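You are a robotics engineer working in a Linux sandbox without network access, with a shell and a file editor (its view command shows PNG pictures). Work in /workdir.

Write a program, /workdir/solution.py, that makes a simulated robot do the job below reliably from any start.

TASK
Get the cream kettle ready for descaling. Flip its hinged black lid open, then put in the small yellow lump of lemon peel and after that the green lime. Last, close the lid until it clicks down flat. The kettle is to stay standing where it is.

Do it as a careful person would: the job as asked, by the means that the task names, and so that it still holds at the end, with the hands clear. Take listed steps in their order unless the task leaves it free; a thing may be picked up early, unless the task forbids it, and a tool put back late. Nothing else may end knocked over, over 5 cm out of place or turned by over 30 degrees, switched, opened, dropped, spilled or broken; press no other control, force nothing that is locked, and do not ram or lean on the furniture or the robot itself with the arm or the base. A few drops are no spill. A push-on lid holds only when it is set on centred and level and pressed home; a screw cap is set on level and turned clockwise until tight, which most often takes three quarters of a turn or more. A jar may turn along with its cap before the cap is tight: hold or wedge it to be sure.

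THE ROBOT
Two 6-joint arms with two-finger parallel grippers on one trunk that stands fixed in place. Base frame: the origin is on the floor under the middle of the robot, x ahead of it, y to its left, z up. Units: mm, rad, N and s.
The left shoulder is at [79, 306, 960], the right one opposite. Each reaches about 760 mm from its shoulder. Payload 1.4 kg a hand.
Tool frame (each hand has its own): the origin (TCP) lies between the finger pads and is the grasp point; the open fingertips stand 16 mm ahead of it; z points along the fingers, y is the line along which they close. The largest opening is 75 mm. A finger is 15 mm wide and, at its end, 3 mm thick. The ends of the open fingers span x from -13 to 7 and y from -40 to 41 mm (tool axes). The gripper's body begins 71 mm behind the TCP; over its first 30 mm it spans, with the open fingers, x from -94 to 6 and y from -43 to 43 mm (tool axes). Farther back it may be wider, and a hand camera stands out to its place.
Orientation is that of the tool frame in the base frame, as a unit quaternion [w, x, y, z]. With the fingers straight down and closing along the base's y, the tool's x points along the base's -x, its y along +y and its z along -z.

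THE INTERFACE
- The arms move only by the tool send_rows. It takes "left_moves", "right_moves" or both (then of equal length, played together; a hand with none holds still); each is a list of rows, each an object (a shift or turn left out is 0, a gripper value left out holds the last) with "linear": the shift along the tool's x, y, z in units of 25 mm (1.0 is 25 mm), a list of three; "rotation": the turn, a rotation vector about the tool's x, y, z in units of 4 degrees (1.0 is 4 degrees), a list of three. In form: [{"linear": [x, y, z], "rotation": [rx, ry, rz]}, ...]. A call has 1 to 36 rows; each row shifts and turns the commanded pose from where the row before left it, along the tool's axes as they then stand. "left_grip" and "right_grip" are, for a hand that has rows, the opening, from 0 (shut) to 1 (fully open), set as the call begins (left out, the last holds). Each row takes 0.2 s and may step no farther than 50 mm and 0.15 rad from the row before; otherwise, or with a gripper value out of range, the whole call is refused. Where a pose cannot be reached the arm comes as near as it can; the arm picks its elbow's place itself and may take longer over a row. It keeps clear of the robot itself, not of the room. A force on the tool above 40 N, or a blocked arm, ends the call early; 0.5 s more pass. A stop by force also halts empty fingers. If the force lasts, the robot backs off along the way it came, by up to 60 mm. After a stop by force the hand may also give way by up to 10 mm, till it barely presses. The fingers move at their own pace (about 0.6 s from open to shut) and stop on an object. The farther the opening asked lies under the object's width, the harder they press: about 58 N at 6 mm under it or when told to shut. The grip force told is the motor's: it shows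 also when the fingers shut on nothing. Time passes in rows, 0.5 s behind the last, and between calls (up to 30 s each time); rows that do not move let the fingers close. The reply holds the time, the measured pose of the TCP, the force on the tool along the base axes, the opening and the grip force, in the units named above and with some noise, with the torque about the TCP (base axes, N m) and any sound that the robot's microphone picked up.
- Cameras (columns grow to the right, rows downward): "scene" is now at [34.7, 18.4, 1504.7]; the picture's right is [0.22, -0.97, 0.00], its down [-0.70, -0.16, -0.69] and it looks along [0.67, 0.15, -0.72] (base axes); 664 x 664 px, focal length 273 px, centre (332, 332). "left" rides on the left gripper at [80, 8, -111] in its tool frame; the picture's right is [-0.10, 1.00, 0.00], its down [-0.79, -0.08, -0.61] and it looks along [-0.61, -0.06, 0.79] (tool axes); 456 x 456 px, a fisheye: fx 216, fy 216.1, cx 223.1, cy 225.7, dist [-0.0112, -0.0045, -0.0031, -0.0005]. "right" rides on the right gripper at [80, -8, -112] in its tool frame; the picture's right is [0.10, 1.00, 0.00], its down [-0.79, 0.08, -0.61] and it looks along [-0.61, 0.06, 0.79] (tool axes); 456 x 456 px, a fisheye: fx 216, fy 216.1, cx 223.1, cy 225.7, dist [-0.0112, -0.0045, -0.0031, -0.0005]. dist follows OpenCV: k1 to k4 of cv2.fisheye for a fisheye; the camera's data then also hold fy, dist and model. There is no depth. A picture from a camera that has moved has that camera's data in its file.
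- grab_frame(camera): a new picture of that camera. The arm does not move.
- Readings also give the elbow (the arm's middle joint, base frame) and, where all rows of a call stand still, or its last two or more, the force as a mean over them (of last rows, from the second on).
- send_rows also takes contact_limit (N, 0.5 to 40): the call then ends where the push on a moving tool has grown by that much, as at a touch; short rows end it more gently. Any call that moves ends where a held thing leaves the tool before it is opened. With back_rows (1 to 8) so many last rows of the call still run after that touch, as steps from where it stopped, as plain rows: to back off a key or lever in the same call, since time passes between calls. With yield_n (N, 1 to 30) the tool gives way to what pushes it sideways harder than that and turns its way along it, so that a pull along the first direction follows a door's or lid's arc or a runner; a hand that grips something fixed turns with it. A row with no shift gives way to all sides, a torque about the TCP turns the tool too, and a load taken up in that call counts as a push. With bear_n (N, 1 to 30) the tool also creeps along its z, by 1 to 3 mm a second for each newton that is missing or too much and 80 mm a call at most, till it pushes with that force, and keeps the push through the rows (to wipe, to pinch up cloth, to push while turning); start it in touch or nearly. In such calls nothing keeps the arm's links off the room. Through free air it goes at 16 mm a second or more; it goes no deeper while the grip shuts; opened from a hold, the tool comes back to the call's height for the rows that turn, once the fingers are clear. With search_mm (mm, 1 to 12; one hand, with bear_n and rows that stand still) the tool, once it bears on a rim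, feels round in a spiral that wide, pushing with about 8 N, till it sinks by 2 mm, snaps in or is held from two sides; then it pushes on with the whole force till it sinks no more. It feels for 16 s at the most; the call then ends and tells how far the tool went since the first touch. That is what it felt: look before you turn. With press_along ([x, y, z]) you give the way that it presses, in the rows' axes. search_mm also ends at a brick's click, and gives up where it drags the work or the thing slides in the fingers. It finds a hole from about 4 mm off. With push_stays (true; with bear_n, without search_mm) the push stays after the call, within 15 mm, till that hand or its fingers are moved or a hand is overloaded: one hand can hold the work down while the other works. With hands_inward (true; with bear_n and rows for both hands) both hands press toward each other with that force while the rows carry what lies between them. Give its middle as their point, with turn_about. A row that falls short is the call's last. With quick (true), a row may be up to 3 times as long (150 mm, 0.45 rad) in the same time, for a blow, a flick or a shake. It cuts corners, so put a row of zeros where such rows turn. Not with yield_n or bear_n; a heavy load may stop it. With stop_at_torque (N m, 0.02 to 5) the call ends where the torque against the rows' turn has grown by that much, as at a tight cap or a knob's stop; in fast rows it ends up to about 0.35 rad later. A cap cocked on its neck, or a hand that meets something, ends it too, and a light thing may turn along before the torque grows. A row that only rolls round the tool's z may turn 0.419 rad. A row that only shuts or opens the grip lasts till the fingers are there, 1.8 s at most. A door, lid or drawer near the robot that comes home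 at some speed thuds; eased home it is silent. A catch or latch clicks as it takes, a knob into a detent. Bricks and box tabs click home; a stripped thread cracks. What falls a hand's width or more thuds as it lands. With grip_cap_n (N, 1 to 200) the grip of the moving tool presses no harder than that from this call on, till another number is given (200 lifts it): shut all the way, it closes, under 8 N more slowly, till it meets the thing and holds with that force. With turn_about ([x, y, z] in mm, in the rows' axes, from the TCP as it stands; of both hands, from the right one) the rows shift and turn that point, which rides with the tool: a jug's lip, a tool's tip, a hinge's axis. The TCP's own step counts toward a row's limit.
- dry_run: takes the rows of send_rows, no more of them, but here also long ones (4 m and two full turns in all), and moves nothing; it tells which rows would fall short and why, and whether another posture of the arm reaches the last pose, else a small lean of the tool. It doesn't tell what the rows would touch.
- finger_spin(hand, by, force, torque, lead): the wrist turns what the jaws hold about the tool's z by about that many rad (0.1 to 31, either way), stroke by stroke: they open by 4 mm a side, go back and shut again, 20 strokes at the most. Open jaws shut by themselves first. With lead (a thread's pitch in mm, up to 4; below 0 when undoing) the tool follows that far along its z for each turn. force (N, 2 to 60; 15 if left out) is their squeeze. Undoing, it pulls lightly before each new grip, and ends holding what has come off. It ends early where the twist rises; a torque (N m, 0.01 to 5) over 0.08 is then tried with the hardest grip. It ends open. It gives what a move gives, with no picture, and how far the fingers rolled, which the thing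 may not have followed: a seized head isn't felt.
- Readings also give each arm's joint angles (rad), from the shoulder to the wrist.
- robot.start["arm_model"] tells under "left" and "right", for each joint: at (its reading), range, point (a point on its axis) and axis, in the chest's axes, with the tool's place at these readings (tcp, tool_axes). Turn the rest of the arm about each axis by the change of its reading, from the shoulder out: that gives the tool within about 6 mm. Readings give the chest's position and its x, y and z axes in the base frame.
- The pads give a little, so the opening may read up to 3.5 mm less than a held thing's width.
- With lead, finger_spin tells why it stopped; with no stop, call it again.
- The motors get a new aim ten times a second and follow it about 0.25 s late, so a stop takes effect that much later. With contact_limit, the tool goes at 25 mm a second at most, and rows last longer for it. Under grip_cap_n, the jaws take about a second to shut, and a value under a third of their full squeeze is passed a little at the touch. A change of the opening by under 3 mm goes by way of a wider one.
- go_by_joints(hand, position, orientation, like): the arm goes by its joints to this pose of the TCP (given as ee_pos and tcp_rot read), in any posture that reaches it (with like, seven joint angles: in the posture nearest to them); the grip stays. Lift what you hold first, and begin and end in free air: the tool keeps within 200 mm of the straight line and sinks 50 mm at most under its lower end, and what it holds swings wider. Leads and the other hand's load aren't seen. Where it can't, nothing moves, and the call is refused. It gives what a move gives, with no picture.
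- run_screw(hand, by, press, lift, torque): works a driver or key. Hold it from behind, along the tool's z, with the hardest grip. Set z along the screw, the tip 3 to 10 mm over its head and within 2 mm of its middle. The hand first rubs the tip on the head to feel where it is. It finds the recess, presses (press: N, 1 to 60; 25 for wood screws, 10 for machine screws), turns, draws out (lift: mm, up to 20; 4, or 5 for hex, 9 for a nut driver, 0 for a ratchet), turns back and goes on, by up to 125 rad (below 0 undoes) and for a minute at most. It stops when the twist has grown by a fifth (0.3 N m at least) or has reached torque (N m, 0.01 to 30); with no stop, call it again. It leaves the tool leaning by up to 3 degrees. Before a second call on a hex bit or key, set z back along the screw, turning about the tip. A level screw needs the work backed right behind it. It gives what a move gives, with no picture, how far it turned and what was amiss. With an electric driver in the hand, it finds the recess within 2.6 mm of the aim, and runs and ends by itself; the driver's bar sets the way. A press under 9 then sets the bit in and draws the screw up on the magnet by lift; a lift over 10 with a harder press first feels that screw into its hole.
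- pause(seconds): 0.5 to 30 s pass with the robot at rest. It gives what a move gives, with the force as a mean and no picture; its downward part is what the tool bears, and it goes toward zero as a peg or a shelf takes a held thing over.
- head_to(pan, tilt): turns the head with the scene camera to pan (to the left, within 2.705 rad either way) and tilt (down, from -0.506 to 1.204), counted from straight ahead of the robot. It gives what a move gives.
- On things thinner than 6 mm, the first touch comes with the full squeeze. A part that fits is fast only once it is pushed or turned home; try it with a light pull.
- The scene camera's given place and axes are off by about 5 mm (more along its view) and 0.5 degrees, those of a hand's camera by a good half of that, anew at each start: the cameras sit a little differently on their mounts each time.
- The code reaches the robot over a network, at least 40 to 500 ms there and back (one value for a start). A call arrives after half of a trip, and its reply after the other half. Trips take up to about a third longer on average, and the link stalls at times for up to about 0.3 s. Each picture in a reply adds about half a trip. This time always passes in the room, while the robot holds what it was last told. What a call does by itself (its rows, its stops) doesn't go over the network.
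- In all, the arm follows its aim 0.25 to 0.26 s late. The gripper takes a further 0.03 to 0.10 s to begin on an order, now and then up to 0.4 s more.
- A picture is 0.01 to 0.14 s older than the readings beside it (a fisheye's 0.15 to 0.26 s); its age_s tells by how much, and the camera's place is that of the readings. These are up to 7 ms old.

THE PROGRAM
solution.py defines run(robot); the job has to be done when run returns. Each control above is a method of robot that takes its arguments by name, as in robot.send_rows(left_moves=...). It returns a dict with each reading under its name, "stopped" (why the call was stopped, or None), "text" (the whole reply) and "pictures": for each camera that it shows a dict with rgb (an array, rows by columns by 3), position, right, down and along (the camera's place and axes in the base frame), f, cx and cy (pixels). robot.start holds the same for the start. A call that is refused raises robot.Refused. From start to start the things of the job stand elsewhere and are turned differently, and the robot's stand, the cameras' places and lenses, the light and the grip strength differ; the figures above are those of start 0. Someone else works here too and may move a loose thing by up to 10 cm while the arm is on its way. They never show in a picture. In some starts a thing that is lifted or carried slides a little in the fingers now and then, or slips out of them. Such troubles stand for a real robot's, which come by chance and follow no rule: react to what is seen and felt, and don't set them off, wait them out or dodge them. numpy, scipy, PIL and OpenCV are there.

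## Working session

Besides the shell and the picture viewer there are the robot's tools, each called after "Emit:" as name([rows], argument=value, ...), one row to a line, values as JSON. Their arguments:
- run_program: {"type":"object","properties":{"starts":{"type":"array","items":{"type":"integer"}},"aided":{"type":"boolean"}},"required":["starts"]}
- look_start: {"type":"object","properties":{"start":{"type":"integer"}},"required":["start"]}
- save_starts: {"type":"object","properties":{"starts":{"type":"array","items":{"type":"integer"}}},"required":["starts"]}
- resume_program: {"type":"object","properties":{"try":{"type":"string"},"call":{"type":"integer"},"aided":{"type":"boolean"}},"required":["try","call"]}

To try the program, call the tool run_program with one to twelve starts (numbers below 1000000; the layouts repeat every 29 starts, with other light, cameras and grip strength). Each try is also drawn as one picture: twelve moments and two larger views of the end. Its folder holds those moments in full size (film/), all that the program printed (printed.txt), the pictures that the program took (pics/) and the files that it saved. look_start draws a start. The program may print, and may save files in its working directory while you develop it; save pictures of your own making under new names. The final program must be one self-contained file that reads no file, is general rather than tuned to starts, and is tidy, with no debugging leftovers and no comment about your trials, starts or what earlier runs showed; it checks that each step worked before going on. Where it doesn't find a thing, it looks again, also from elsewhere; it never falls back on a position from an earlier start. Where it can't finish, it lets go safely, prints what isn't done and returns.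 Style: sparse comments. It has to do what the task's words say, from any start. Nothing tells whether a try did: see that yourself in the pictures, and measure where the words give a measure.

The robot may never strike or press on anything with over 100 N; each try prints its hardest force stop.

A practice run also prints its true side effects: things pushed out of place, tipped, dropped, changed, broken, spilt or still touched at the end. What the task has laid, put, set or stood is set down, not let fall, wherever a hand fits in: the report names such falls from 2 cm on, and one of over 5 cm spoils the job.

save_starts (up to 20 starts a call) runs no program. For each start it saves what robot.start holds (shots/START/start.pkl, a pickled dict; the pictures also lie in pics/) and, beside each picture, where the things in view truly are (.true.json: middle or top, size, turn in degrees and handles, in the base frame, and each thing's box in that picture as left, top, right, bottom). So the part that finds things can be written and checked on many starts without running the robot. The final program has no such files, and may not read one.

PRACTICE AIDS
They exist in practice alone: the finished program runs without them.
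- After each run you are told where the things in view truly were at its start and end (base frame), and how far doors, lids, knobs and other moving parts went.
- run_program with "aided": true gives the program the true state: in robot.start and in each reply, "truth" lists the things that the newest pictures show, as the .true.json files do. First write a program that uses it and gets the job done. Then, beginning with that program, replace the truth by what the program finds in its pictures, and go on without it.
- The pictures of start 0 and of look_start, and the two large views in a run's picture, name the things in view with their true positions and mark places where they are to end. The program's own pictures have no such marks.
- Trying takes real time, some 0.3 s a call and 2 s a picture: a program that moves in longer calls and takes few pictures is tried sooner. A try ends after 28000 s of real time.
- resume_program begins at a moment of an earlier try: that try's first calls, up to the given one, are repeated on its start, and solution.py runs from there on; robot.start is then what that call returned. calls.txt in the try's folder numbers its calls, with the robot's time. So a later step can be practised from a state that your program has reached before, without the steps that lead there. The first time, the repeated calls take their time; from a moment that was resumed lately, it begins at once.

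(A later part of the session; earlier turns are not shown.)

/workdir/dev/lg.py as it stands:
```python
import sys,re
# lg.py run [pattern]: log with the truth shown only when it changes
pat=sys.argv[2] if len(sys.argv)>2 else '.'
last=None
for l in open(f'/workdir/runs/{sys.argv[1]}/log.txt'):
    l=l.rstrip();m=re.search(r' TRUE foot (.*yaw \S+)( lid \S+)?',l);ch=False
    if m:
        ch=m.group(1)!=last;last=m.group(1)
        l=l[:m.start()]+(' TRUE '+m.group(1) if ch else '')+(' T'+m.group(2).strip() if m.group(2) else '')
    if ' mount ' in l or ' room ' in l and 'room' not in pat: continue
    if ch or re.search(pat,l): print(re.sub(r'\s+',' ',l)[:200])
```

```bash
cd /workdir; for s in 101 107 116 117 118 119; do echo == $s; python3 dev/lg.py 029_start$s 'swing|sight (l|r)|learnt|PRINT|at fruit|reach' | cut -c1-150; done
```

```text
== 101
[4 7s] survey q 0.90 shift [ 4.3 0.4 -4.8] turn [ 0.2 -0.3 -0.2] lid -0.1 TRUE [432.8 81.9 914. ] yaw -86 Tlid -0.0
[6 16s] sight right q 0.78 shift [-21.3 -9.4 8.4] turn [ 6.4 -0.5 -2. ] lid 0.0 Tlid -0.0
[6 16s] learnt [ 3.2 0.5 -4.1] [21.8 10.7 -6. ] moved [ 18.4 2.3 -15.7] left [-0.1 -0. 0. ]
[8 18s] sight right q 0.85 shift [ 0.1 -2.7 0.1] turn [ 0.3 -0.4 0. ] lid -0.0 Tlid -0.0
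[8 18s] learnt [ 3.8 0.6 -3.8] [21.9 13.6 -5.5] moved [-0.8 2.1 -1.4] left [-0.1 0. 0. ]
[12 30s] swing 80.00 [ 0.4 -3.1 0.7]
[13 30s] sight right q 0.68 shift [-0.4 1.2 -0.7] turn [-0.6 -0.5 0.1] lid 78.4 Tlid 78.0
[13 30s] learnt [ 4. 0.3 -3. ] [22.3 12.4 -4.9] moved [ 0.9 -1.7 0.7] left [-0.1 0. -0. ]
[24 52s] at fruit [ 0.7 -2.8 -0.1] [-1.5 -2. 1.4]
[29 62s] sight left q 0.88 shift [-6.9 3.1 -1.5] turn [-0.1 -2.9 -1.1] lid 82.5 Tlid 82.0
[29 62s] learnt [ 2.5 1. -0.6] [15.8 10.8 -0.1] moved [ 5.5 -0.8 -4.6] left [0. 0. 0.]
[32 65s] sight left q 0.87 shift [-0.6 1.3 -0.3] turn [-0.2 -0.2 0.1] lid 82.5 Tlid 82.0
[32 65s] learnt [ 2.7 0.9 -0.5] [16.4 9.6 0.3] moved [ 0.2 -1.3 -0.4] left [0. 0. 0.]
[48 96s] at fruit [-2.7 -1.4 -0.9] [ 3.1 -0.3 -0.6]
[53 112s] sight right q 0.84 shift [ 6.4 -1.2 -0.1] turn [ 0.3 0.4 -0.1] lid 82.1 Tlid 81.9
[53 112s] learnt [ 3.4 0.3 -3.7] [23. 11.2 -1.1] moved [-6.1 1.2 0.9] left [-0.1 -0. 0. ]
[56 115s] sight right q 0.76 shift [-1.7 -1.6 4.2] turn [-0.5 -0.2 -0. ] lid 82.5 Tlid 81.9
[56 115s] learnt [ 3.4 0.4 -3.1] [24.7 12.8 -5.4] moved [ 1.5 2.4 -4.3] left [-0.1 0. 0. ]
[65 135s] sight right q 0.87 shift [-2.4 2.2 -0.9] turn [ 0.3 -0.7 0.3] lid 81.6 Tlid 81.9
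[65 135s] learnt [ 4.1 0. -2.9] [27. 10.4 -3.8] moved [ 3.3 -2.9 -1.3] left [-0.1 0. -0. ]
[68 138s] sight right q 0.85 shift [ 0. 0.7 -0.4] turn [ 0.2 -0.1 -0.3] lid 81.8 Tlid 81.9
[68 138s] learnt [ 4.2 0.4 -2.8] [27. 9.8 -3.5] moved [-0.7 0.1 -0.1] left [-0.1 0. -0. ]
[74 152s] swing 0.00 [0.2 2.9 1.3]
[77 155s] lid by right q 0.85 shift [ 1.5 -2.8 1. ] turn [ 0.6 0.4 -0.4] lid -0.1 TRUE [432.8 80.9 914. ] yaw -86 Tlid -0.0
[79 162s] PRINT Done: the lemon peel and the lime are in the kettle, and its lid is shut.
[79 162s] PRINT cpu 26 calls 79 time 162.30
== 107
[6 10s] survey q 0.89 shift [-1.6 -2. 3.6] turn [-0. 0.1 0.4] lid 4.1 TRUE [490.6 -13.3 914. ] yaw 114 Tlid -0.0
[8 18s] sight right q 0.76 shift [20.1 -0.9 -9.2] turn [-2.9 3.8 -0.6] lid -0.0 Tlid -0.0
[8 18s] learnt [-4.8 0.7 0.8] [-21.9 -0.3 2.1] moved [-16.4 5.4 20.7] left [ 0.1 -0.1 0. ]
[10 20s] sight right q 0.83 shift [ 1.8 -0. -1.2] turn [ 0.1 -0.3 0.1] lid -0.0 Tlid -0.0
[10 20s] learnt [-4.4 0.6 0.8] [-23.4 -0.1 4. ] moved [-2. -0.3 0.6] left [ 0.1 -0.1 0. ]
[15 33s] swing 80.00 [ 0. 3.9 -6.6]
[16 33s] sight right q 0.77 shift [ 1.8 -3.6 6.3] turn [0.2 0.7 0.5] lid 79.4 Tlid 78.7
[16 33s] learnt [-4.8 -0.2 0.4] [-25.2 3.4 -2.5] moved [-1.3 1.8 -4.4] left [ 0. -0.1 0. ]
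[28 61s] at fruit [-3.4 1.2 -1.4] [ 3.8 0.8 -0.4]
[33 77s] sight left q 0.74 shift [-2.6 -0.2 3.8] turn [-4.4 -1.3 1. ] lid 83.0 Tlid 82.0
[33 77s] learnt [ 3. -1. 1.7] [ 7. 6.1 -4.6] moved [ 1.2 1.1 -8.8] left [ 0. 0.1 -0. ]
[35 79s] sight left q 0.77 shift [-4.4 6.8 2.2] turn [-1. -0.1 -0.4] lid 83.2 Tlid 82.0
[35 79s] learnt [ 3.2 -0.5 2.5] [11.4 -0.6 -6.8] moved [ 4.5 -4.6 -2.8] left [ 0.1 0. -0. ]
[52 112s] at fruit [ 2.2 1.3 -5. ] [2.1 1.5 5. ]
[58 124s] sight right q 0.82 shift [ 5.5 -7.4 -0.1] turn [ 0.1 -0.4 -0.2] lid 81.6 Tlid 81.9
[58 124s] learnt [-4.1 0. 0.1] [-24.8 -4.4 6.7] moved [-6.5 7.6 -0.5] left [ 0.1 -0.1 -0. ]
[61 127s] sight right q 0.76 shift [ 2.9 -1.4 2.2] turn [-0.1 -0.1 0.7] lid 81.4 Tlid 81.9
[61 127s] learnt [-4.2 -0.6 0.4] [-27.6 -2.9 4.8] moved [-1.4 0.7 -2.1] left [ 0.1 -0.1 -0. ]
[70 149s] sight left q 0.80 shift [-6.5 0.5 -0.6] turn [-0.5 -1. -0.2] lid 82.0 Tlid 81.9
[70 149s] learnt [ 4.4 -0.1 2.1] [17.5 -0.7 -5.2] moved [ 7.3 -0.1 -2.7] left [ 0. 0.1 -0. ]
[72 151s] sight left q 0.78 shift [ 1.6 0.7 -1.1] turn [-0. -0.2 0.3] lid 81.9 Tlid 81.9
[72 151s] learnt [ 4.6 -0.4 1.9] [15.9 -1.4 -4.1] moved [-1.7 -1.7 0.7] left [ 0. 0.1 -0. ]
[75 163s] swing 0.00 [ 0.7 -0.5 2.4]
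[80 173s] PRINT Done: the lemon peel and the lime are in the kettle, and its lid is shut.
[80 173s] PRINT cpu 30 calls 80 time 172.80
== 116
[6 11s] survey q 0.92 shift [ 3.5 1.4 -0.9] turn [-0. -0. -0.6] lid 0.6 TRUE [540. 138. 914.] yaw 90 Tlid -0.0
[8 18s] sight left q 0.73 shift [-2.5 1.5 -0.5] turn [-1.1 0.5 -0.3] lid 0.0 Tlid -0.0
[8 18s] learnt [-0.3 0.8 1. ] [ 2.4 -1.4 0.1] moved [3.4 1.2 1.6] left [ 0. -0. 0.]
[10 20s] sight left q 0.76 shift [-0.8 2.6 -1.1] turn [ 0.2 -0.2 -0.5] lid 0.0 Tlid -0.0
[10 20s] learnt [0. 1. 0.4] [ 3.4 -4. 1.7] moved [ 0.3 -1.9 0.6] left [ 0. -0. 0.]
[16 36s] swing 80.00 [-1.3 2.6 2.3]
[17 36s] sight left q 0.75 shift [-0.6 -3.6 0.4] turn [-0.1 -0.1 0.6] lid 79.2 Tlid 79.7
[17 36s] learnt [0.2 0.4 0.6] [ 4.1 -0.4 1.4] moved [-0.5 2.3 -0.8] left [0. 0. 0.]
[31 61s] at fruit [-0.4 0.5 3. ] [-1.9 0.4 -2.3]
[37 79s] sight left q 0.83 shift [ 3.7 1.6 -3.2] turn [0.1 0.3 0.1] lid 81.6 Tlid 82.0
[37 79s] learnt [-0.3 0.4 0.9] [ 4.7 -0.8 1.8] moved [-3.3 -1.9 3.9] left [ 0. -0. -0.]
[39 81s] sight left q 0.81 shift [ 0.6 -0.2 0.6] turn [ 0. 0. -0.1] lid 82.0 Tlid 82.0
[39 81s] learnt [-0.3 0.5 0.9] [ 4.1 -0.6 1.2] moved [-0.6 0.4 -0.5] left [ 0. -0. 0.]
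[56 115s] at fruit [-1.8 0.3 -8.6] [6.3 0.4 6.1]
[62 127s] sight right q 0.92 shift [ 1.1 -0.9 -1.8] turn [ 2.3 1.6 -1.1] lid 81.1 Tlid 81.9
[62 127s] learnt [ 0.1 1. -2.8] [0.9 1.8 2.4] moved [-1.6 1.6 1.6] left [-0. -0. 0.]
[65 131s] sight right q 0.69 shift [-2.9 -1.5 -0.3] turn [ 0.3 0. -0.7] lid 81.1 Tlid 81.9
[65 131s] learnt [ 0.2 1.7 -3. ] [3.8 3.5 2.9] moved [ 1.7 2.9 -0.2] left [-0. -0. 0.]
[74 153s] sight left q 0.85 shift [-1.1 -4.2 0.8] turn [ 0.8 -0.5 -0.3] lid 81.9 Tlid 81.9
[74 153s] learnt [-0.1 0.6 -0. ] [5.2 3.7 0.6] moved [ 1.4 4.6 -0.5] left [-0. -0. 0.]
[76 155s] sight left q 0.80 shift [-0.9 -0.1 -0.3] turn [-0.2 -0. 0.3] lid 81.8 Tlid 81.9
[76 155s] learnt [0. 0.3 0.3] [6.1 3.8 1.1] moved [ 0.2 -0.6 -0.2] left [0. 0. 0.]
[79 167s] swing 0.00 [-0.4 -1.2 1. ]
[84 176s] PRINT Done: the lemon peel and the lime are in the kettle, and its lid is shut.
[84 176s] PRINT cpu 17 calls 84 time 175.50
== 117
[6 11s] survey q 0.90 shift [ 1.3 -0.7 1.2] turn [0.1 0.1 3.8] lid -1.9 TRUE [552.2 -85.6 914. ] yaw 81 Tlid -0.0
[8 20s] sight left q 0.77 shift [ 2.9 -0.5 3. ] turn [-4.9 1.2 -0.4] lid -0.0 Tlid -0.0
[8 20s] learnt [1.5 1.6 4.1] [-2.4 0.5 -1.1] moved [-0.6 9.1 -6.2] left [ 0.1 -0. 0. ]
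[10 23s] sight left q 0.78 shift [ 3.1 8.8 -1. ] turn [-0.7 -0.2 -1.2] lid -0.0 Tlid -0.0
[10 23s] learnt [2.1 2.8 4.1] [-5.1 -8.3 0.4] moved [-1.7 -5. -0.4] left [ 0.1 -0. 0. ]
[13 35s] swing 80.00 [-1.3 0. -0.4]
[14 35s] sight left q 0.69 shift [-0.9 1.7 -0.4] turn [ 0.1 0.1 -0.1] lid 79.4 TRUE [552.7 -83.7 914. ] yaw 82 Tlid 79.9
[14 35s] learnt [1.9 2.8 4. ] [-4.1 -9.9 0.5] moved [ 0.9 -1.6 0.6] left [0.1 0. 0.1]
[27 61s] at fruit [4.3 2.5 0.9] [-3.6 3. 1.9]
[33 74s] sight left q 0.80 shift [4. 1. 2.5] turn [ 0.2 0.3 -0.5] lid 81.9 Tlid 82.0
[33 74s] learnt [1.5 3.3 4.2] [-1.1 -7.7 -1.6] moved [-3.9 0.3 -1.7] left [ 0.1 -0.1 0.1]
[35 77s] sight left q 0.81 shift [5. 0.6 2.1] turn [-0. 0.7 0.4] lid 83.2 Tlid 82.0
[35 77s] learnt [0.4 2.8 5. ] [-5.9 -8. -4.8] moved [-4.3 -1.8 -0.1] left [ 0.1 -0.2 0.1]
[55 116s] at fruit [-1.2 2.3 1.7] [ 0.2 2.2 -2.2]
[60 128s] sight right q 0.92 shift [ 0.1 2.4 -2.8] turn [-1.4 -3.2 1.1] lid 82.5 Tlid 81.9
[60 128s] learnt [ 1. -0.3 2.8] [0.7 3.5 4.7] moved [-2.7 -1.9 1. ] left [ 0.1 0. -0. ]
[62 131s] sight right q 0.91 shift [ 0.1 -1. 0.4] turn [-0. -0.1 0.1] lid 82.4 Tlid 81.9
[62 131s] learnt [ 1.1 -0.4 2.8] [0.6 4.5 4.4] moved [-0.1 0.9 -0.6] left [ 0. 0. -0.]
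[73 155s] sight left q 0.76 shift [-7.1 -2.5 -3.5] turn [ 0.7 -2.1 0.1] lid 81.9 Tlid 81.9
[73 155s] learnt [1.9 3.1 3.5] [ 0.9 -5.1 0.1] moved [8.6 2.8 0.1] left [0.1 0. 0.1]
[75 157s] sight left q 0.69 shift [-1.8 -1.5 -1.1] turn [-0.5 -0. 0.8] lid 81.2 Tlid 81.9
[75 157s] learnt [2.1 2.2 3.6] [ 2.8 -3.5 1.3] moved [ 0.3 -0.6 0. ] left [0.1 0. 0.1]
[79 170s] swing 0.00 [-0.2 -1.1 0.7]
[82 174s] lid by left q 0.79 shift [ 1. -0.2 0.9] turn [-0.7 0.3 0.4] lid -0.1 TRUE [553.2 -83.8 914. ] yaw 83 Tlid -0.0
[84 181s] PRINT Done: the lemon peel and the lime are in the kettle, and its lid is shut.
[84 181s] PRINT cpu 16 calls 84 time 181.40
== 118
[6 10s] survey q 0.90 shift [ 2.3 2.9 -0.7] turn [-0.1 0. -2.1] lid 0.1 TRUE [540. 134. 914.] yaw 90 Tlid -0.0
[8 17s] sight left q 0.66 shift [15.1 9.9 -6. ] turn [ 1. 3.4 -1.6] lid -0.0 Tlid -0.0
[8 17s] learnt [-3.4 1.8 0.1] [-16.7 -9.1 1.6] moved [-8.9 -8.4 13.3] left [ 0. -0.1 0. ]
[10 19s] sight left q 0.73 shift [ 1.1 0.9 -0.5] turn [ 0.3 0.2 -0.1] lid -0.0 Tlid -0.0
[10 19s] learnt [-3.5 1.8 -0.1] [-17.8 -9.9 2.2] moved [-0.8 -1.2 1. ] left [ 0. -0.1 0. ]
[16 33s] swing 80.00 [-2.4 1.5 1.2]
[17 33s] sight left q 0.81 shift [ 0.8 -3.9 -0.7] turn [ 0. -0.4 0.8] lid 80.5 Tlid 80.6
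[17 33s] learnt [-3. 0.9 0. ] [-18.4 -5.9 3.8] moved [-2.5 2. -0.2] left [-0. -0.1 0. ]
[30 54s] at fruit [ 0.3 -1.7 -4.6] [ 2.6 -1.3 3.9]
[37 71s] sight left q 0.79 shift [-0.5 4.3 7.4] turn [-0.2 0.8 -0.3] lid 81.7 Tlid 82.0
[37 71s] learnt [-4.4 1.2 1.1] [-15. -6.6 0.7] moved [ 1. -3.2 -5. ] left [ 0.1 -0.2 0. ]
[39 73s] sight left q 0.80 shift [0.8 0.2 3.6] turn [-0.2 1.3 -0.2] lid 83.9 Tlid 82.0
[39 73s] learnt [-6.3 1.4 2.5] [-15.5 -6.5 -4.5] moved [0.1 0.6 0.2] left [ 0.1 -0.3 0. ]
[55 101s] at fruit [-0.5 -0.6 0.3] [ 0.3 -0.2 -0.8]
[60 111s] sight right q 0.81 shift [ -6.9 -15.8 -2.9] turn [ 4.3 -1.7 0.9] lid 81.5 Tlid 81.9
[60 111s] learnt [ 3.9 -0.9 -1.6] [ 8.6 -0.2 -3.9] moved [ 7. 9.9 -9.5] left [-0.1 0. -0. ]
[63 114s] sight right q 0.74 shift [ 1.1 -7.3 -0.9] turn [ 0.4 -0.2 0.4] lid 81.4 Tlid 81.9
[63 114s] learnt [ 4.2 -1.3 -1.8] [ 7.5 7.1 -2.9] moved [-0.5 6.1 -0.2] left [-0.1 0. -0. ]
[72 134s] sight left q 0.87 shift [ 2.1 -3.4 -2.6] turn [ 3.2 -3.9 0.3] lid 81.5 Tlid 81.9
[72 134s] learnt [-3.4 1.2 -0.3] [-17.4 -3. 1.9] moved [-2.5 2.8 -0.2] left [-0. -0.1 0. ]
[74 136s] sight left q 0.77 shift [-1.9 -1.4 -0.6] turn [-0.2 -0.1 0.6] lid 82.1 Tlid 81.9
[74 136s] learnt [-3.2 0.6 -0.1] [-15.6 -1.6 3.1] moved [ 0.8 0.1 -0. ] left [-0. -0.1 0. ]
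[77 147s] swing 0.00 [ 1.1 -1.1 -0. ]
[80 150s] lid by left q 0.78 shift [-1.4 1.6 -0.2] turn [-0.5 0.2 0.4] lid -0.4 TRUE [540. 135. 914.] yaw 90 Tlid -0.0
[82 155s] PRINT Done: the lemon peel and the lime are in the kettle, and its lid is shut.
[82 155s] PRINT cpu 16 calls 82 time 154.90
== 119
[6 11s] survey q 0.91 shift [ 0.7 -1.5 -2.1] turn [0.1 0. 0.4] lid -0.0 TRUE [414.2 -58.1 914. ] yaw -94 Tlid -0.0
[8 20s] sight right q 0.83 shift [ 9.9 -4.9 -1.2] turn [-0.9 0.1 -0.2] lid -0.0 Tlid -0.0
[8 20s] learnt [-0.6 0.4 0.3] [-10.3 4.5 0.7] moved [-9.8 7.2 1.7] left [ 0. -0. 0.]
[10 22s] sight right q 0.80 shift [ 2.2 2.5 -1.1] turn [-0.2 -0.2 -1.1] lid -0.0 Tlid -0.0
[10 22s] learnt [-1. 1.5 -0.3] [-12.6 1.8 1.5] moved [-2.7 0.3 0.7] left [ 0. -0. 0.]
[13 35s] swing 80.00 [ 0.5 -0.9 -1.3]
[14 35s] sight right q 0.79 shift [-2.1 -0.6 1. ] turn [-0.3 -0.6 0.6] lid 80.0 Tlid 80.4
[14 35s] learnt [-0.5 0.9 0.2] [-10.5 2.4 1. ] moved [ 3.2 -0.6 -1.9] left [ 0. -0. 0.]
[27 62s] at fruit [ 0.3 5.2 -2.5] [1.8 5.1 1.9]
[33 76s] sight left q 0.79 shift [4.8 3.4 2.2] turn [-2.4 2.2 -1.3] lid 82.2 Tlid 82.0
[33 76s] learnt [0.9 2.3 3.1] [-6.7 -0.4 2.3] moved [ 1.9 1.6 -6. ] left [ 0.1 -0. 0. ]
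[35 78s] sight left q 0.79 shift [ 3.5 2. -0.4] turn [-0.1 -0.1 -0.4] lid 82.2 Tlid 82.0
[35 78s] learnt [0.9 2.7 2.8] [-10.1 -2.2 2.5] moved [-2.7 -1.5 0.1] left [ 0.1 -0. 0. ]
[51 115s] at fruit [-2.9 -1.5 -4.9] [ 5.1 -2.4 1.6]
[57 138s] sight right q 0.87 shift [ 1.9 -2.1 1.3] turn [-0.3 0.1 -0.1] lid 82.1 Tlid 81.9
[57 138s] learnt [-0.8 0.9 0.2] [-10.4 2.3 1.6] moved [-1.7 2.7 -0.9] left [ 0. -0. 0.]
[60 142s] sight right q 0.71 shift [ 0.8 -1.5 1.5] turn [ 0.2 0.2 -0.2] lid 81.9 Tlid 81.9
[60 142s] learnt [-1. 0.9 -0.2] [-11.2 3.8 -0.1] moved [-0.6 1.6 -1.1] left [ 0. -0. 0.]
[69 162s] sight right q 0.88 shift [-0.8 0.8 -0.5] turn [-0.4 -0.4 1. ] lid 81.4 Tlid 81.9
[69 162s] learnt [-0.7 -0.1 0.2] [-10.4 3. 0.8] moved [ 2.8 -3.1 0.2] left [ 0. -0. -0.]
[72 166s] sight right q 0.82 shift [0.4 0.6 1.5] turn [-0.2 0.3 -0.4] lid 81.3 Tlid 81.9
[72 166s] learnt [-1. 0.3 0.3] [-10.7 2.4 -1. ] moved [-1.2 0.3 -0.6] left [ 0. -0. 0.]
[75 179s] swing 0.00 [ 0.7 0.6 -1.4]
[76 181s] swing -2.00 [-0. 0.1 -0.9]
[81 191s] PRINT Done: the lemon peel and the lime are in the kettle, and its lid is shut.
[81 191s] PRINT cpu 29 calls 81 time 190.60
```

Emit:
run_program(starts=[120,123,125,126,128,129,131,138,139,140,142,144], aided=true)

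```text
start 120: the program ran to its end; ended at 179 s after 91 calls; force stops 0; side effects: none; picture: runs/030_start120/film.png
truly, at the start (base frame, mm): kettle lid middle [501.0, 3.0, 1113.0], turned to -0.0 degrees (shut 0.0, open 82.0); lemon peel middle [530.0, 138.0, 925.0], turned 88.0 degrees; kettle middle [529.0, 5.0, 1012.0], turned 5.0 degrees; lime middle [609.0, -224.0, 937.0], turned -155.0 degrees; carrot end middle [460.0, -231.0, 925.0], turned 0.0 degrees; top snack drawer middle [585.0, 65.0, 746.0], slid to 0.0 (shut 0.0, open 475.0); kettle switch middle [561.0, -90.0, 936.0], turned to -0.0 degrees (shut 0.0, open 14.0)
truly, at the end (base frame, mm): kettle lid middle [501.0, 3.0, 1113.0], turned to -0.0 degrees (shut 0.0, open 82.0); kettle middle [529.0, 5.0, 1012.0], turned 5.0 degrees; carrot end middle [460.0, -231.0, 925.0], turned 0.0 degrees
truly, parts that move: kettle lid turns from 0 (shut) to 82 (open) degrees: -0 at the start, -0 to 81.9 on the way, -0 at the end; top snack drawer slides from 0 (shut) to 475 (open) mm: 0 at the start, 0 to 0 on the way, 0 at the end; kettle switch turns from 0 (shut) to 14 (open) degrees: -0 at the start, -0 to -0 on the way, 0 at the end; salad spinner crank turns from 0 (shut) to 360 (open) degrees: 0 at the start, 0 to 0 on the way, 0 at the end; middle snack drawer slides from 0 (shut) to 475 (open) mm: 0 at the start, 0 to 0 on the way, 0 at the end; spinner basket turns from 0 (shut) to 360 (open) degrees: 0 at the start, 0 to 0 on the way, 0 at the end; salad spinner lid turns from 0 (shut) to 100 (open) degrees: -0 at the start, -0 to -0 on the way, -0 at the end
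Done: the lemon peel and the lime are in the kettle, and its lid is shut.
cpu 23 calls 91 time 178.6

start 123: the program ran to its end; ended at 199 s after 82 calls; force stops 0; side effects: none; picture: runs/030_start123/film.png
truly, at the start (base frame, mm): kettle lid middle [579.0, -47.0, 1113.0], turned to -0.0 degrees (shut 0.0, open 82.0); lemon peel middle [677.0, 252.0, 925.0], turned -126.0 degrees; kettle middle [558.0, -66.0, 1012.0], turned -136.0 degrees; lime middle [678.0, -276.0, 937.0], turned 124.0 degrees; carrot end middle [560.0, -264.0, 925.0], turned 0.0 degrees; kettle switch middle [474.0, -14.0, 936.0], turned to -0.0 degrees (shut 0.0, open 14.0); top snack drawer middle [685.0, 115.0, 746.0], slid to 0.0 (shut 0.0, open 475.0)
truly, at the end (base frame, mm): kettle lid middle [578.0, -47.0, 1113.0], turned to -0.0 degrees (shut 0.0, open 82.0); kettle middle [558.0, -66.0, 1012.0], turned -136.0 degrees; carrot end middle [560.0, -264.0, 925.0], turned 0.0 degrees
truly, parts that move: kettle lid turns from 0 (shut) to 82 (open) degrees: -0 at the start, -0 to 82 on the way, -0 at the end; kettle switch turns from 0 (shut) to 14 (open) degrees: -0 at the start, -0 to -0 on the way, 0 at the end; top snack drawer slides from 0 (shut) to 475 (open) mm: 0 at the start, 0 to 0 on the way, 0 at the end; salad spinner crank turns from 0 (shut) to 360 (open) degrees: 0 at the start, 0 to 0 on the way, 0 at the end; salad spinner lid turns from 0 (shut) to 100 (open) degrees: -0 at the start, -0 to -0 on the way, -0 at the end; spinner basket turns from 0 (shut) to 360 (open) degrees: 0 at the start, 0 to 0 on the way, 0 at the end
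Done: the lemon peel and the lime are in the kettle, and its lid is shut.
cpu 26 calls 82 time 198.7

start 125: the program ran to its end; ended at 185 s after 80 calls; force stops 0; side effects: none; picture: runs/030_start125/film.png
truly, at the start (base frame, mm): kettle lid middle [445.0, 98.0, 1113.0], turned to -0.0 degrees (shut 0.0, open 82.0); lemon peel middle [549.0, 301.0, 925.0], turned 74.0 degrees; kettle middle [433.0, 123.0, 1012.0], turned 117.0 degrees; lime middle [554.0, -195.0, 937.0], turned -93.0 degrees; kettle switch middle [507.0, 189.0, 936.0], turned to -0.0 degrees (shut 0.0, open 14.0); carrot end middle [351.0, -270.0, 925.0], turned 0.0 degrees; top snack drawer middle [535.0, 165.0, 746.0], slid to 0.0 (shut 0.0, open 475.0)
truly, at the end (base frame, mm): kettle lid middle [445.0, 98.0, 1113.0], turned to -0.0 degrees (shut 0.0, open 82.0); kettle middle [432.0, 123.0, 1012.0], turned 117.0 degrees; carrot end middle [351.0, -270.0, 925.0], turned 0.0 degrees
truly, parts that move: kettle lid turns from 0 (shut) to 82 (open) degrees: -0 at the start, -0 to 81.8 on the way, -0 at the end; kettle switch turns from 0 (shut) to 14 (open) degrees: -0 at the start, -0 to -0 on the way, 0 at the end; top snack drawer slides from 0 (shut) to 475 (open) mm: 0 at the start, 0 to 0 on the way, 0 at the end; salad spinner crank turns from 0 (shut) to 360 (open) degrees: 0 at the start, 0 to 0 on the way, 0 at the end; spinner basket turns from 0 (shut) to 360 (open) degrees: 0 at the start, 0 to 0 on the way, 0 at the end; salad spinner lid turns from 0 (shut) to 100 (open) degrees: -0 at the start, -0 to -0 on the way, -0 at the end
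Done: the lemon peel and the lime are in the kettle, and its lid is shut.
cpu 31 calls 80 time 184.3

start 126: the program ran to its end; ended at 180 s after 83 calls; force stops 0; side effects: none; picture: runs/030_start126/film.png
truly, at the start (base frame, mm): kettle lid middle [580.0, -42.0, 1113.0], turned to -0.0 degrees (shut 0.0, open 82.0); lemon peel middle [610.0, 156.0, 925.0], turned -36.0 degrees; kettle middle [552.0, -35.0, 1012.0], turned 167.0 degrees; lime middle [756.0, -221.0, 937.0], turned 82.0 degrees; kettle switch middle [552.0, 65.0, 936.0], turned to -0.0 degrees (shut 0.0, open 14.0); top snack drawer middle [685.0, 115.0, 746.0], slid to 0.0 (shut 0.0, open 475.0)
truly, at the end (base frame, mm): kettle lid middle [579.0, -42.0, 1113.0], turned to -0.0 degrees (shut 0.0, open 82.0); lemon peel middle [635.0, -62.0, 953.0], turned -36.0 degrees; kettle middle [552.0, -35.0, 1012.0], turned 166.0 degrees; carrot end middle [560.0, -357.0, 925.0], turned 0.0 degrees
truly, parts that move: kettle lid turns from 0 (shut) to 82 (open) degrees: -0 at the start, -0 to 82 on the way, -0 at the end; kettle switch turns from 0 (shut) to 14 (open) degrees: -0 at the start, -0 to -0 on the way, 0 at the end; top snack drawer slides from 0 (shut) to 475 (open) mm: 0 at the start, 0 to 0 on the way, 0 at the end; salad spinner crank turns from 0 (shut) to 360 (open) degrees: 0 at the start, 0 to 0 on the way, 0 at the end; salad spinner lid turns from 0 (shut) to 100 (open) degrees: -0 at the start, -0 to -0 on the way, -0 at the end; spinner basket turns from 0 (shut) to 360 (open) degrees: 0 at the start, 0 to 0 on the way, 0 at the end; middle snack drawer slides from 0 (shut) to 475 (open) mm: 0 at the start, 0 to 0 on the way, 0 at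 the end
Done: the lemon peel and the lime are in the kettle, and its lid is shut.
cpu 29 calls 83 time 180.2

start 128: the simulator could not run this start; take another

start 129: the program ran to its end; ended at 214 s after 84 calls; force stops 0; side effects: none; picture: runs/030_start129/film.png
truly, at the start (base frame, mm): kettle lid middle [546.0, 49.0, 1113.0], turned to -0.0 degrees (shut 0.0, open 82.0); lemon peel middle [589.0, 190.0, 925.0], turned 68.0 degrees; kettle middle [518.0, 44.0, 1012.0], turned -170.0 degrees; lime middle [446.0, -148.0, 937.0], turned 11.0 degrees; carrot end middle [406.0, -270.0, 925.0], turned 0.0 degrees; kettle switch middle [477.0, 135.0, 936.0], turned to -0.0 degrees (shut 0.0, open 14.0); top snack drawer middle [585.0, 165.0, 746.0], slid to 0.0 (shut 0.0, open 475.0)
truly, at the end (base frame, mm): kettle lid middle [544.0, 48.0, 1113.0], turned to -0.0 degrees (shut 0.0, open 82.0); kettle middle [516.0, 44.0, 1012.0], turned -171.0 degrees; carrot end middle [406.0, -270.0, 925.0], turned 0.0 degrees; kettle switch middle [478.0, 136.0, 936.0], turned to 0.0 degrees (shut 0.0, open 14.0)
truly, parts that move: kettle lid turns from 0 (shut) to 82 (open) degrees: -0 at the start, -0 to 82 on the way, -0 at the end; kettle switch turns from 0 (shut) to 14 (open) degrees: -0 at the start, -0 to -0 on the way, 0 at the end; top snack drawer slides from 0 (shut) to 475 (open) mm: 0 at the start, 0 to 0 on the way, 0 at the end; salad spinner crank turns from 0 (shut) to 360 (open) degrees: 0 at the start, 0 to 0 on the way, 0 at the end; salad spinner lid turns from 0 (shut) to 100 (open) degrees: -0 at the start, -0 to -0 on the way, -0 at the end; spinner basket turns from 0 (shut) to 360 (open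) degrees: 0 at the start, 0 to 0 on the way, 0 at the end; middle snack drawer slides from 0 (shut) to 475 (open) mm: 0 at the start, 0 to 0 on the way, 0 at the end
Done: the lemon peel and the lime are in the kettle, and its lid is shut.
cpu 39 calls 84 time 213.4

start 131: the program ran to its end; ended at 179 s after 83 calls; force stops 0; side effects: none; picture: runs/030_start131/film.png
truly, at the start (base frame, mm): kettle lid middle [619.0, -78.0, 1113.0], turned to -0.0 degrees (shut 0.0, open 82.0); lemon peel middle [629.0, 256.0, 925.0], turned 170.0 degrees; kettle middle [595.0, -92.0, 1012.0], turned -149.0 degrees; lime middle [754.0, -339.0, 937.0], turned -71.0 degrees; carrot end middle [610.0, -328.0, 925.0], turned 0.0 degrees; kettle switch middle [525.0, -22.0, 936.0], turned to -0.0 degrees (shut 0.0, open 14.0); top snack drawer middle [735.0, 65.0, 746.0], slid to 0.0 (shut 0.0, open 475.0)
truly, at the end (base frame, mm): kettle lid middle [617.0, -80.0, 1113.0], turned to -0.0 degrees (shut 0.0, open 82.0); kettle middle [592.0, -93.0, 1012.0], turned -151.0 degrees; carrot end middle [610.0, -328.0, 925.0], turned 0.0 degrees
truly, parts that move: kettle lid turns from 0 (shut) to 82 (open) degrees: -0 at the start, -0 to 82 on the way, -0 at the end; kettle switch turns from 0 (shut) to 14 (open) degrees: -0 at the start, -0 to -0 on the way, 0 at the end; top snack drawer slides from 0 (shut) to 475 (open) mm: 0 at the start, 0 to 0 on the way, 0 at the end; salad spinner crank turns from 0 (shut) to 360 (open) degrees: 0 at the start, 0 to 0 on the way, 0 at the end; spinner basket turns from 0 (shut) to 360 (open) degrees: 0 at the start, 0 to 0 on the way, 0 at the end; salad spinner lid turns from 0 (shut) to 100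 (open) degrees: -0 at the start, -0 to -0 on the way, -0 at the end
Done: the lemon peel and the lime are in the kettle, and its lid is shut.
cpu 26 calls 83 time 178.6

start 138: the program ran to its end; ended at 174 s after 91 calls; force stops 0; side effects: none; picture: runs/030_start138/film.png
truly, at the start (base frame, mm): kettle lid middle [599.0, -80.0, 1113.0], turned to -0.0 degrees (shut 0.0, open 82.0); lemon peel middle [598.0, 137.0, 925.0], turned -141.0 degrees; kettle middle [627.0, -81.0, 1012.0], turned -2.0 degrees; lime middle [724.0, -229.0, 937.0], turned 11.0 degrees; carrot end middle [610.0, -375.0, 925.0], turned 0.0 degrees; kettle switch middle [648.0, -178.0, 936.0], turned to -0.0 degrees (shut 0.0, open 14.0); top snack drawer middle [735.0, -35.0, 746.0], slid to 0.0 (shut 0.0, open 475.0)
truly, at the end (base frame, mm): kettle lid middle [599.0, -80.0, 1113.0], turned to -0.0 degrees (shut 0.0, open 82.0); lemon peel middle [648.0, -98.0, 953.0], turned -101.0 degrees; kettle middle [627.0, -81.0, 1012.0], turned -2.0 degrees; carrot end middle [610.0, -375.0, 925.0], turned 0.0 degrees
truly, parts that move: kettle lid turns from 0 (shut) to 82 (open) degrees: -0 at the start, -0 to 82 on the way, -0 at the end; kettle switch turns from 0 (shut) to 14 (open) degrees: -0 at the start, -0 to -0 on the way, 0 at the end; top snack drawer slides from 0 (shut) to 475 (open) mm: 0 at the start, 0 to 0 on the way, 0 at the end; spinner basket turns from 0 (shut) to 360 (open) degrees: 0 at the start, 0 to 0 on the way, 0 at the end; salad spinner crank turns from 0 (shut) to 360 (open) degrees: 0 at the start, 0 to 0 on the way, 0 at the end; salad spinner lid turns from 0 (shut) to 100 (open) degrees: -0 at the start,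 -0 to -0 on the way, -0 at the end
Done: the lemon peel and the lime are in the kettle, and its lid is shut.
cpu 16 calls 91 time 173.9

start 139: the program ran to its end; ended at 182 s after 81 calls; force stops 0; side effects: none; picture: runs/030_start139/film.png
truly, at the start (base frame, mm): kettle lid middle [573.0, 75.0, 1113.0], turned to -0.0 degrees (shut 0.0, open 82.0); lemon peel middle [610.0, 190.0, 925.0], turned -178.0 degrees; kettle middle [573.0, 47.0, 1012.0], turned -88.0 degrees; lime middle [754.0, -273.0, 937.0], turned -36.0 degrees; carrot end middle [558.0, -270.0, 925.0], turned 0.0 degrees; kettle switch middle [477.0, 20.0, 936.0], turned to -0.0 degrees (shut 0.0, open 14.0); top snack drawer middle [735.0, 165.0, 746.0], slid to 0.0 (shut 0.0, open 475.0)
truly, at the end (base frame, mm): kettle lid middle [573.0, 73.0, 1113.0], turned to -0.0 degrees (shut 0.0, open 82.0); kettle middle [573.0, 45.0, 1012.0], turned -90.0 degrees; carrot end middle [558.0, -270.0, 925.0], turned 0.0 degrees
truly, parts that move: kettle lid turns from 0 (shut) to 82 (open) degrees: -0 at the start, -0 to 82 on the way, -0 at the end; kettle switch turns from 0 (shut) to 14 (open) degrees: -0 at the start, -0 to -0 on the way, 0 at the end; top snack drawer slides from 0 (shut) to 475 (open) mm: 0 at the start, 0 to 0 on the way, 0 at the end; spinner basket turns from 0 (shut) to 360 (open) degrees: 0 at the start, 0 to 0 on the way, 0 at the end; salad spinner crank turns from 0 (shut) to 360 (open) degrees: 0 at the start, 0 to 0 on the way, 0 at the end; salad spinner lid turns from 0 (shut) to 100 (open) degrees: -0 at the start, -0 to -0 on the way, -0 at the end
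Done: the lemon peel and the lime are in the kettle, and its lid is shut.
cpu 16 calls 81 time 181.4

start 140: the program ran to its end; ended at 201 s after 88 calls; force stops 0; side effects: none; picture: runs/030_start140/film.png
truly, at the start (base frame, mm): kettle lid middle [471.0, -13.0, 1113.0], turned to -0.0 degrees (shut 0.0, open 82.0); lemon peel middle [682.0, 334.0, 925.0], turned 2.0 degrees; kettle middle [499.0, -12.0, 1012.0], turned 3.0 degrees; lime middle [607.0, -150.0, 937.0], turned 170.0 degrees; carrot end middle [460.0, -201.0, 925.0], turned 0.0 degrees; kettle switch middle [529.0, -107.0, 936.0], turned to -0.0 degrees (shut 0.0, open 14.0); top snack drawer middle [585.0, 315.0, 746.0], slid to 0.0 (shut 0.0, open 475.0)
truly, at the end (base frame, mm): kettle lid middle [471.0, -13.0, 1113.0], turned to -0.0 degrees (shut 0.0, open 82.0); kettle middle [499.0, -12.0, 1012.0], turned 3.0 degrees; carrot end middle [460.0, -201.0, 925.0], turned 0.0 degrees
truly, parts that move: kettle lid turns from 0 (shut) to 82 (open) degrees: -0 at the start, -0 to 81.9 on the way, -0 at the end; kettle switch turns from 0 (shut) to 14 (open) degrees: -0 at the start, -0 to -0 on the way, 0 at the end; top snack drawer slides from 0 (shut) to 475 (open) mm: 0 at the start, 0 to 0 on the way, 0 at the end; salad spinner crank turns from 0 (shut) to 360 (open) degrees: 0 at the start, 0 to 0 on the way, 0 at the end; salad spinner lid turns from 0 (shut) to 100 (open) degrees: -0 at the start, -0 to -0 on the way, -0 at the end; spinner basket turns from 0 (shut) to 360 (open) degrees: 0 at the start, 0 to 0 on the way, 0 at the end
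Done: the lemon peel and the lime are in the kettle, and its lid is shut.
cpu 23 calls 88 time 200.3

start 142: the program ran to its end; ended at 167 s after 80 calls; force stops 0; side effects: none; picture: runs/030_start142/film.png
truly, at the start (base frame, mm): kettle lid middle [445.0, 81.0, 1113.0], turned to -0.0 degrees (shut 0.0, open 82.0); lemon peel middle [657.0, 282.0, 925.0], turned -78.0 degrees; kettle middle [445.0, 53.0, 1012.0], turned -89.0 degrees; lime middle [642.0, -206.0, 937.0], turned 160.0 degrees; carrot end middle [460.0, -197.0, 925.0], turned 0.0 degrees; top snack drawer middle [585.0, 115.0, 746.0], slid to 0.0 (shut 0.0, open 475.0); kettle switch middle [349.0, 27.0, 936.0], turned to -0.0 degrees (shut 0.0, open 14.0)
truly, at the end (base frame, mm): kettle lid middle [445.0, 81.0, 1113.0], turned to -0.0 degrees (shut 0.0, open 82.0); lemon peel middle [470.0, 37.0, 953.0], turned -128.0 degrees; kettle middle [445.0, 53.0, 1012.0], turned -89.0 degrees; carrot end middle [460.0, -197.0, 925.0], turned 0.0 degrees
truly, parts that move: kettle lid turns from 0 (shut) to 82 (open) degrees: -0 at the start, -0 to 82 on the way, -0 at the end; top snack drawer slides from 0 (shut) to 475 (open) mm: 0 at the start, 0 to 0 on the way, 0 at the end; kettle switch turns from 0 (shut) to 14 (open) degrees: -0 at the start, -0 to -0 on the way, 0 at the end; spinner basket turns from 0 (shut) to 360 (open) degrees: 0 at the start, 0 to 0 on the way, 0 at the end; salad spinner crank turns from 0 (shut) to 360 (open) degrees: 0 at the start, 0 to 0 on the way, 0 at the end; salad spinner lid turns from 0 (shut) to 100 (open) degrees: -0 at the start, -0 to -0 on the way, -0 at the end
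Done: the lemon peel and the lime are in the kettle, and its lid is shut.
cpu 29 calls 80 time 166.9

start 144: the program ran to its end; ended at 175 s after 79 calls; force stops 0; side effects: none; picture: runs/030_start144/film.png
truly, at the start (base frame, mm): kettle lid middle [564.0, -48.0, 1113.0], turned to -0.0 degrees (shut 0.0, open 82.0); lemon peel middle [576.0, 241.0, 925.0], turned -131.0 degrees; kettle middle [566.0, -20.0, 1012.0], turned 86.0 degrees; lime middle [695.0, -249.0, 937.0], turned -128.0 degrees; carrot end middle [560.0, -290.0, 925.0], turned 0.0 degrees; top snack drawer middle [685.0, 215.0, 746.0], slid to 0.0 (shut 0.0, open 475.0); kettle switch middle [664.0, -2.0, 936.0], turned to -0.0 degrees (shut 0.0, open 14.0)
truly, at the end (base frame, mm): kettle lid middle [565.0, -43.0, 1113.0], turned to -0.0 degrees (shut 0.0, open 82.0); kettle middle [566.0, -15.0, 1012.0], turned 89.0 degrees; carrot end middle [560.0, -290.0, 925.0], turned 0.0 degrees
truly, parts that move: kettle lid turns from 0 (shut) to 82 (open) degrees: -0 at the start, -0 to 82 on the way, -0 at the end; top snack drawer slides from 0 (shut) to 475 (open) mm: 0 at the start, 0 to 0 on the way, 0 at the end; kettle switch turns from 0 (shut) to 14 (open) degrees: -0 at the start, -0 to -0 on the way, 0 at the end; salad spinner crank turns from 0 (shut) to 360 (open) degrees: 0 at the start, 0 to 0 on the way, 0 at the end; salad spinner lid turns from 0 (shut) to 100 (open) degrees: -0 at the start, -0 to -0 on the way, -0 at the end; spinner basket turns from 0 (shut) to 360 (open) degrees: 0 at the start, 0 to 0 on the way, 0 at the end
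Done: the lemon peel and the lime are in the kettle, and its lid is shut.
cpu 16 calls 79 time 174.7
```

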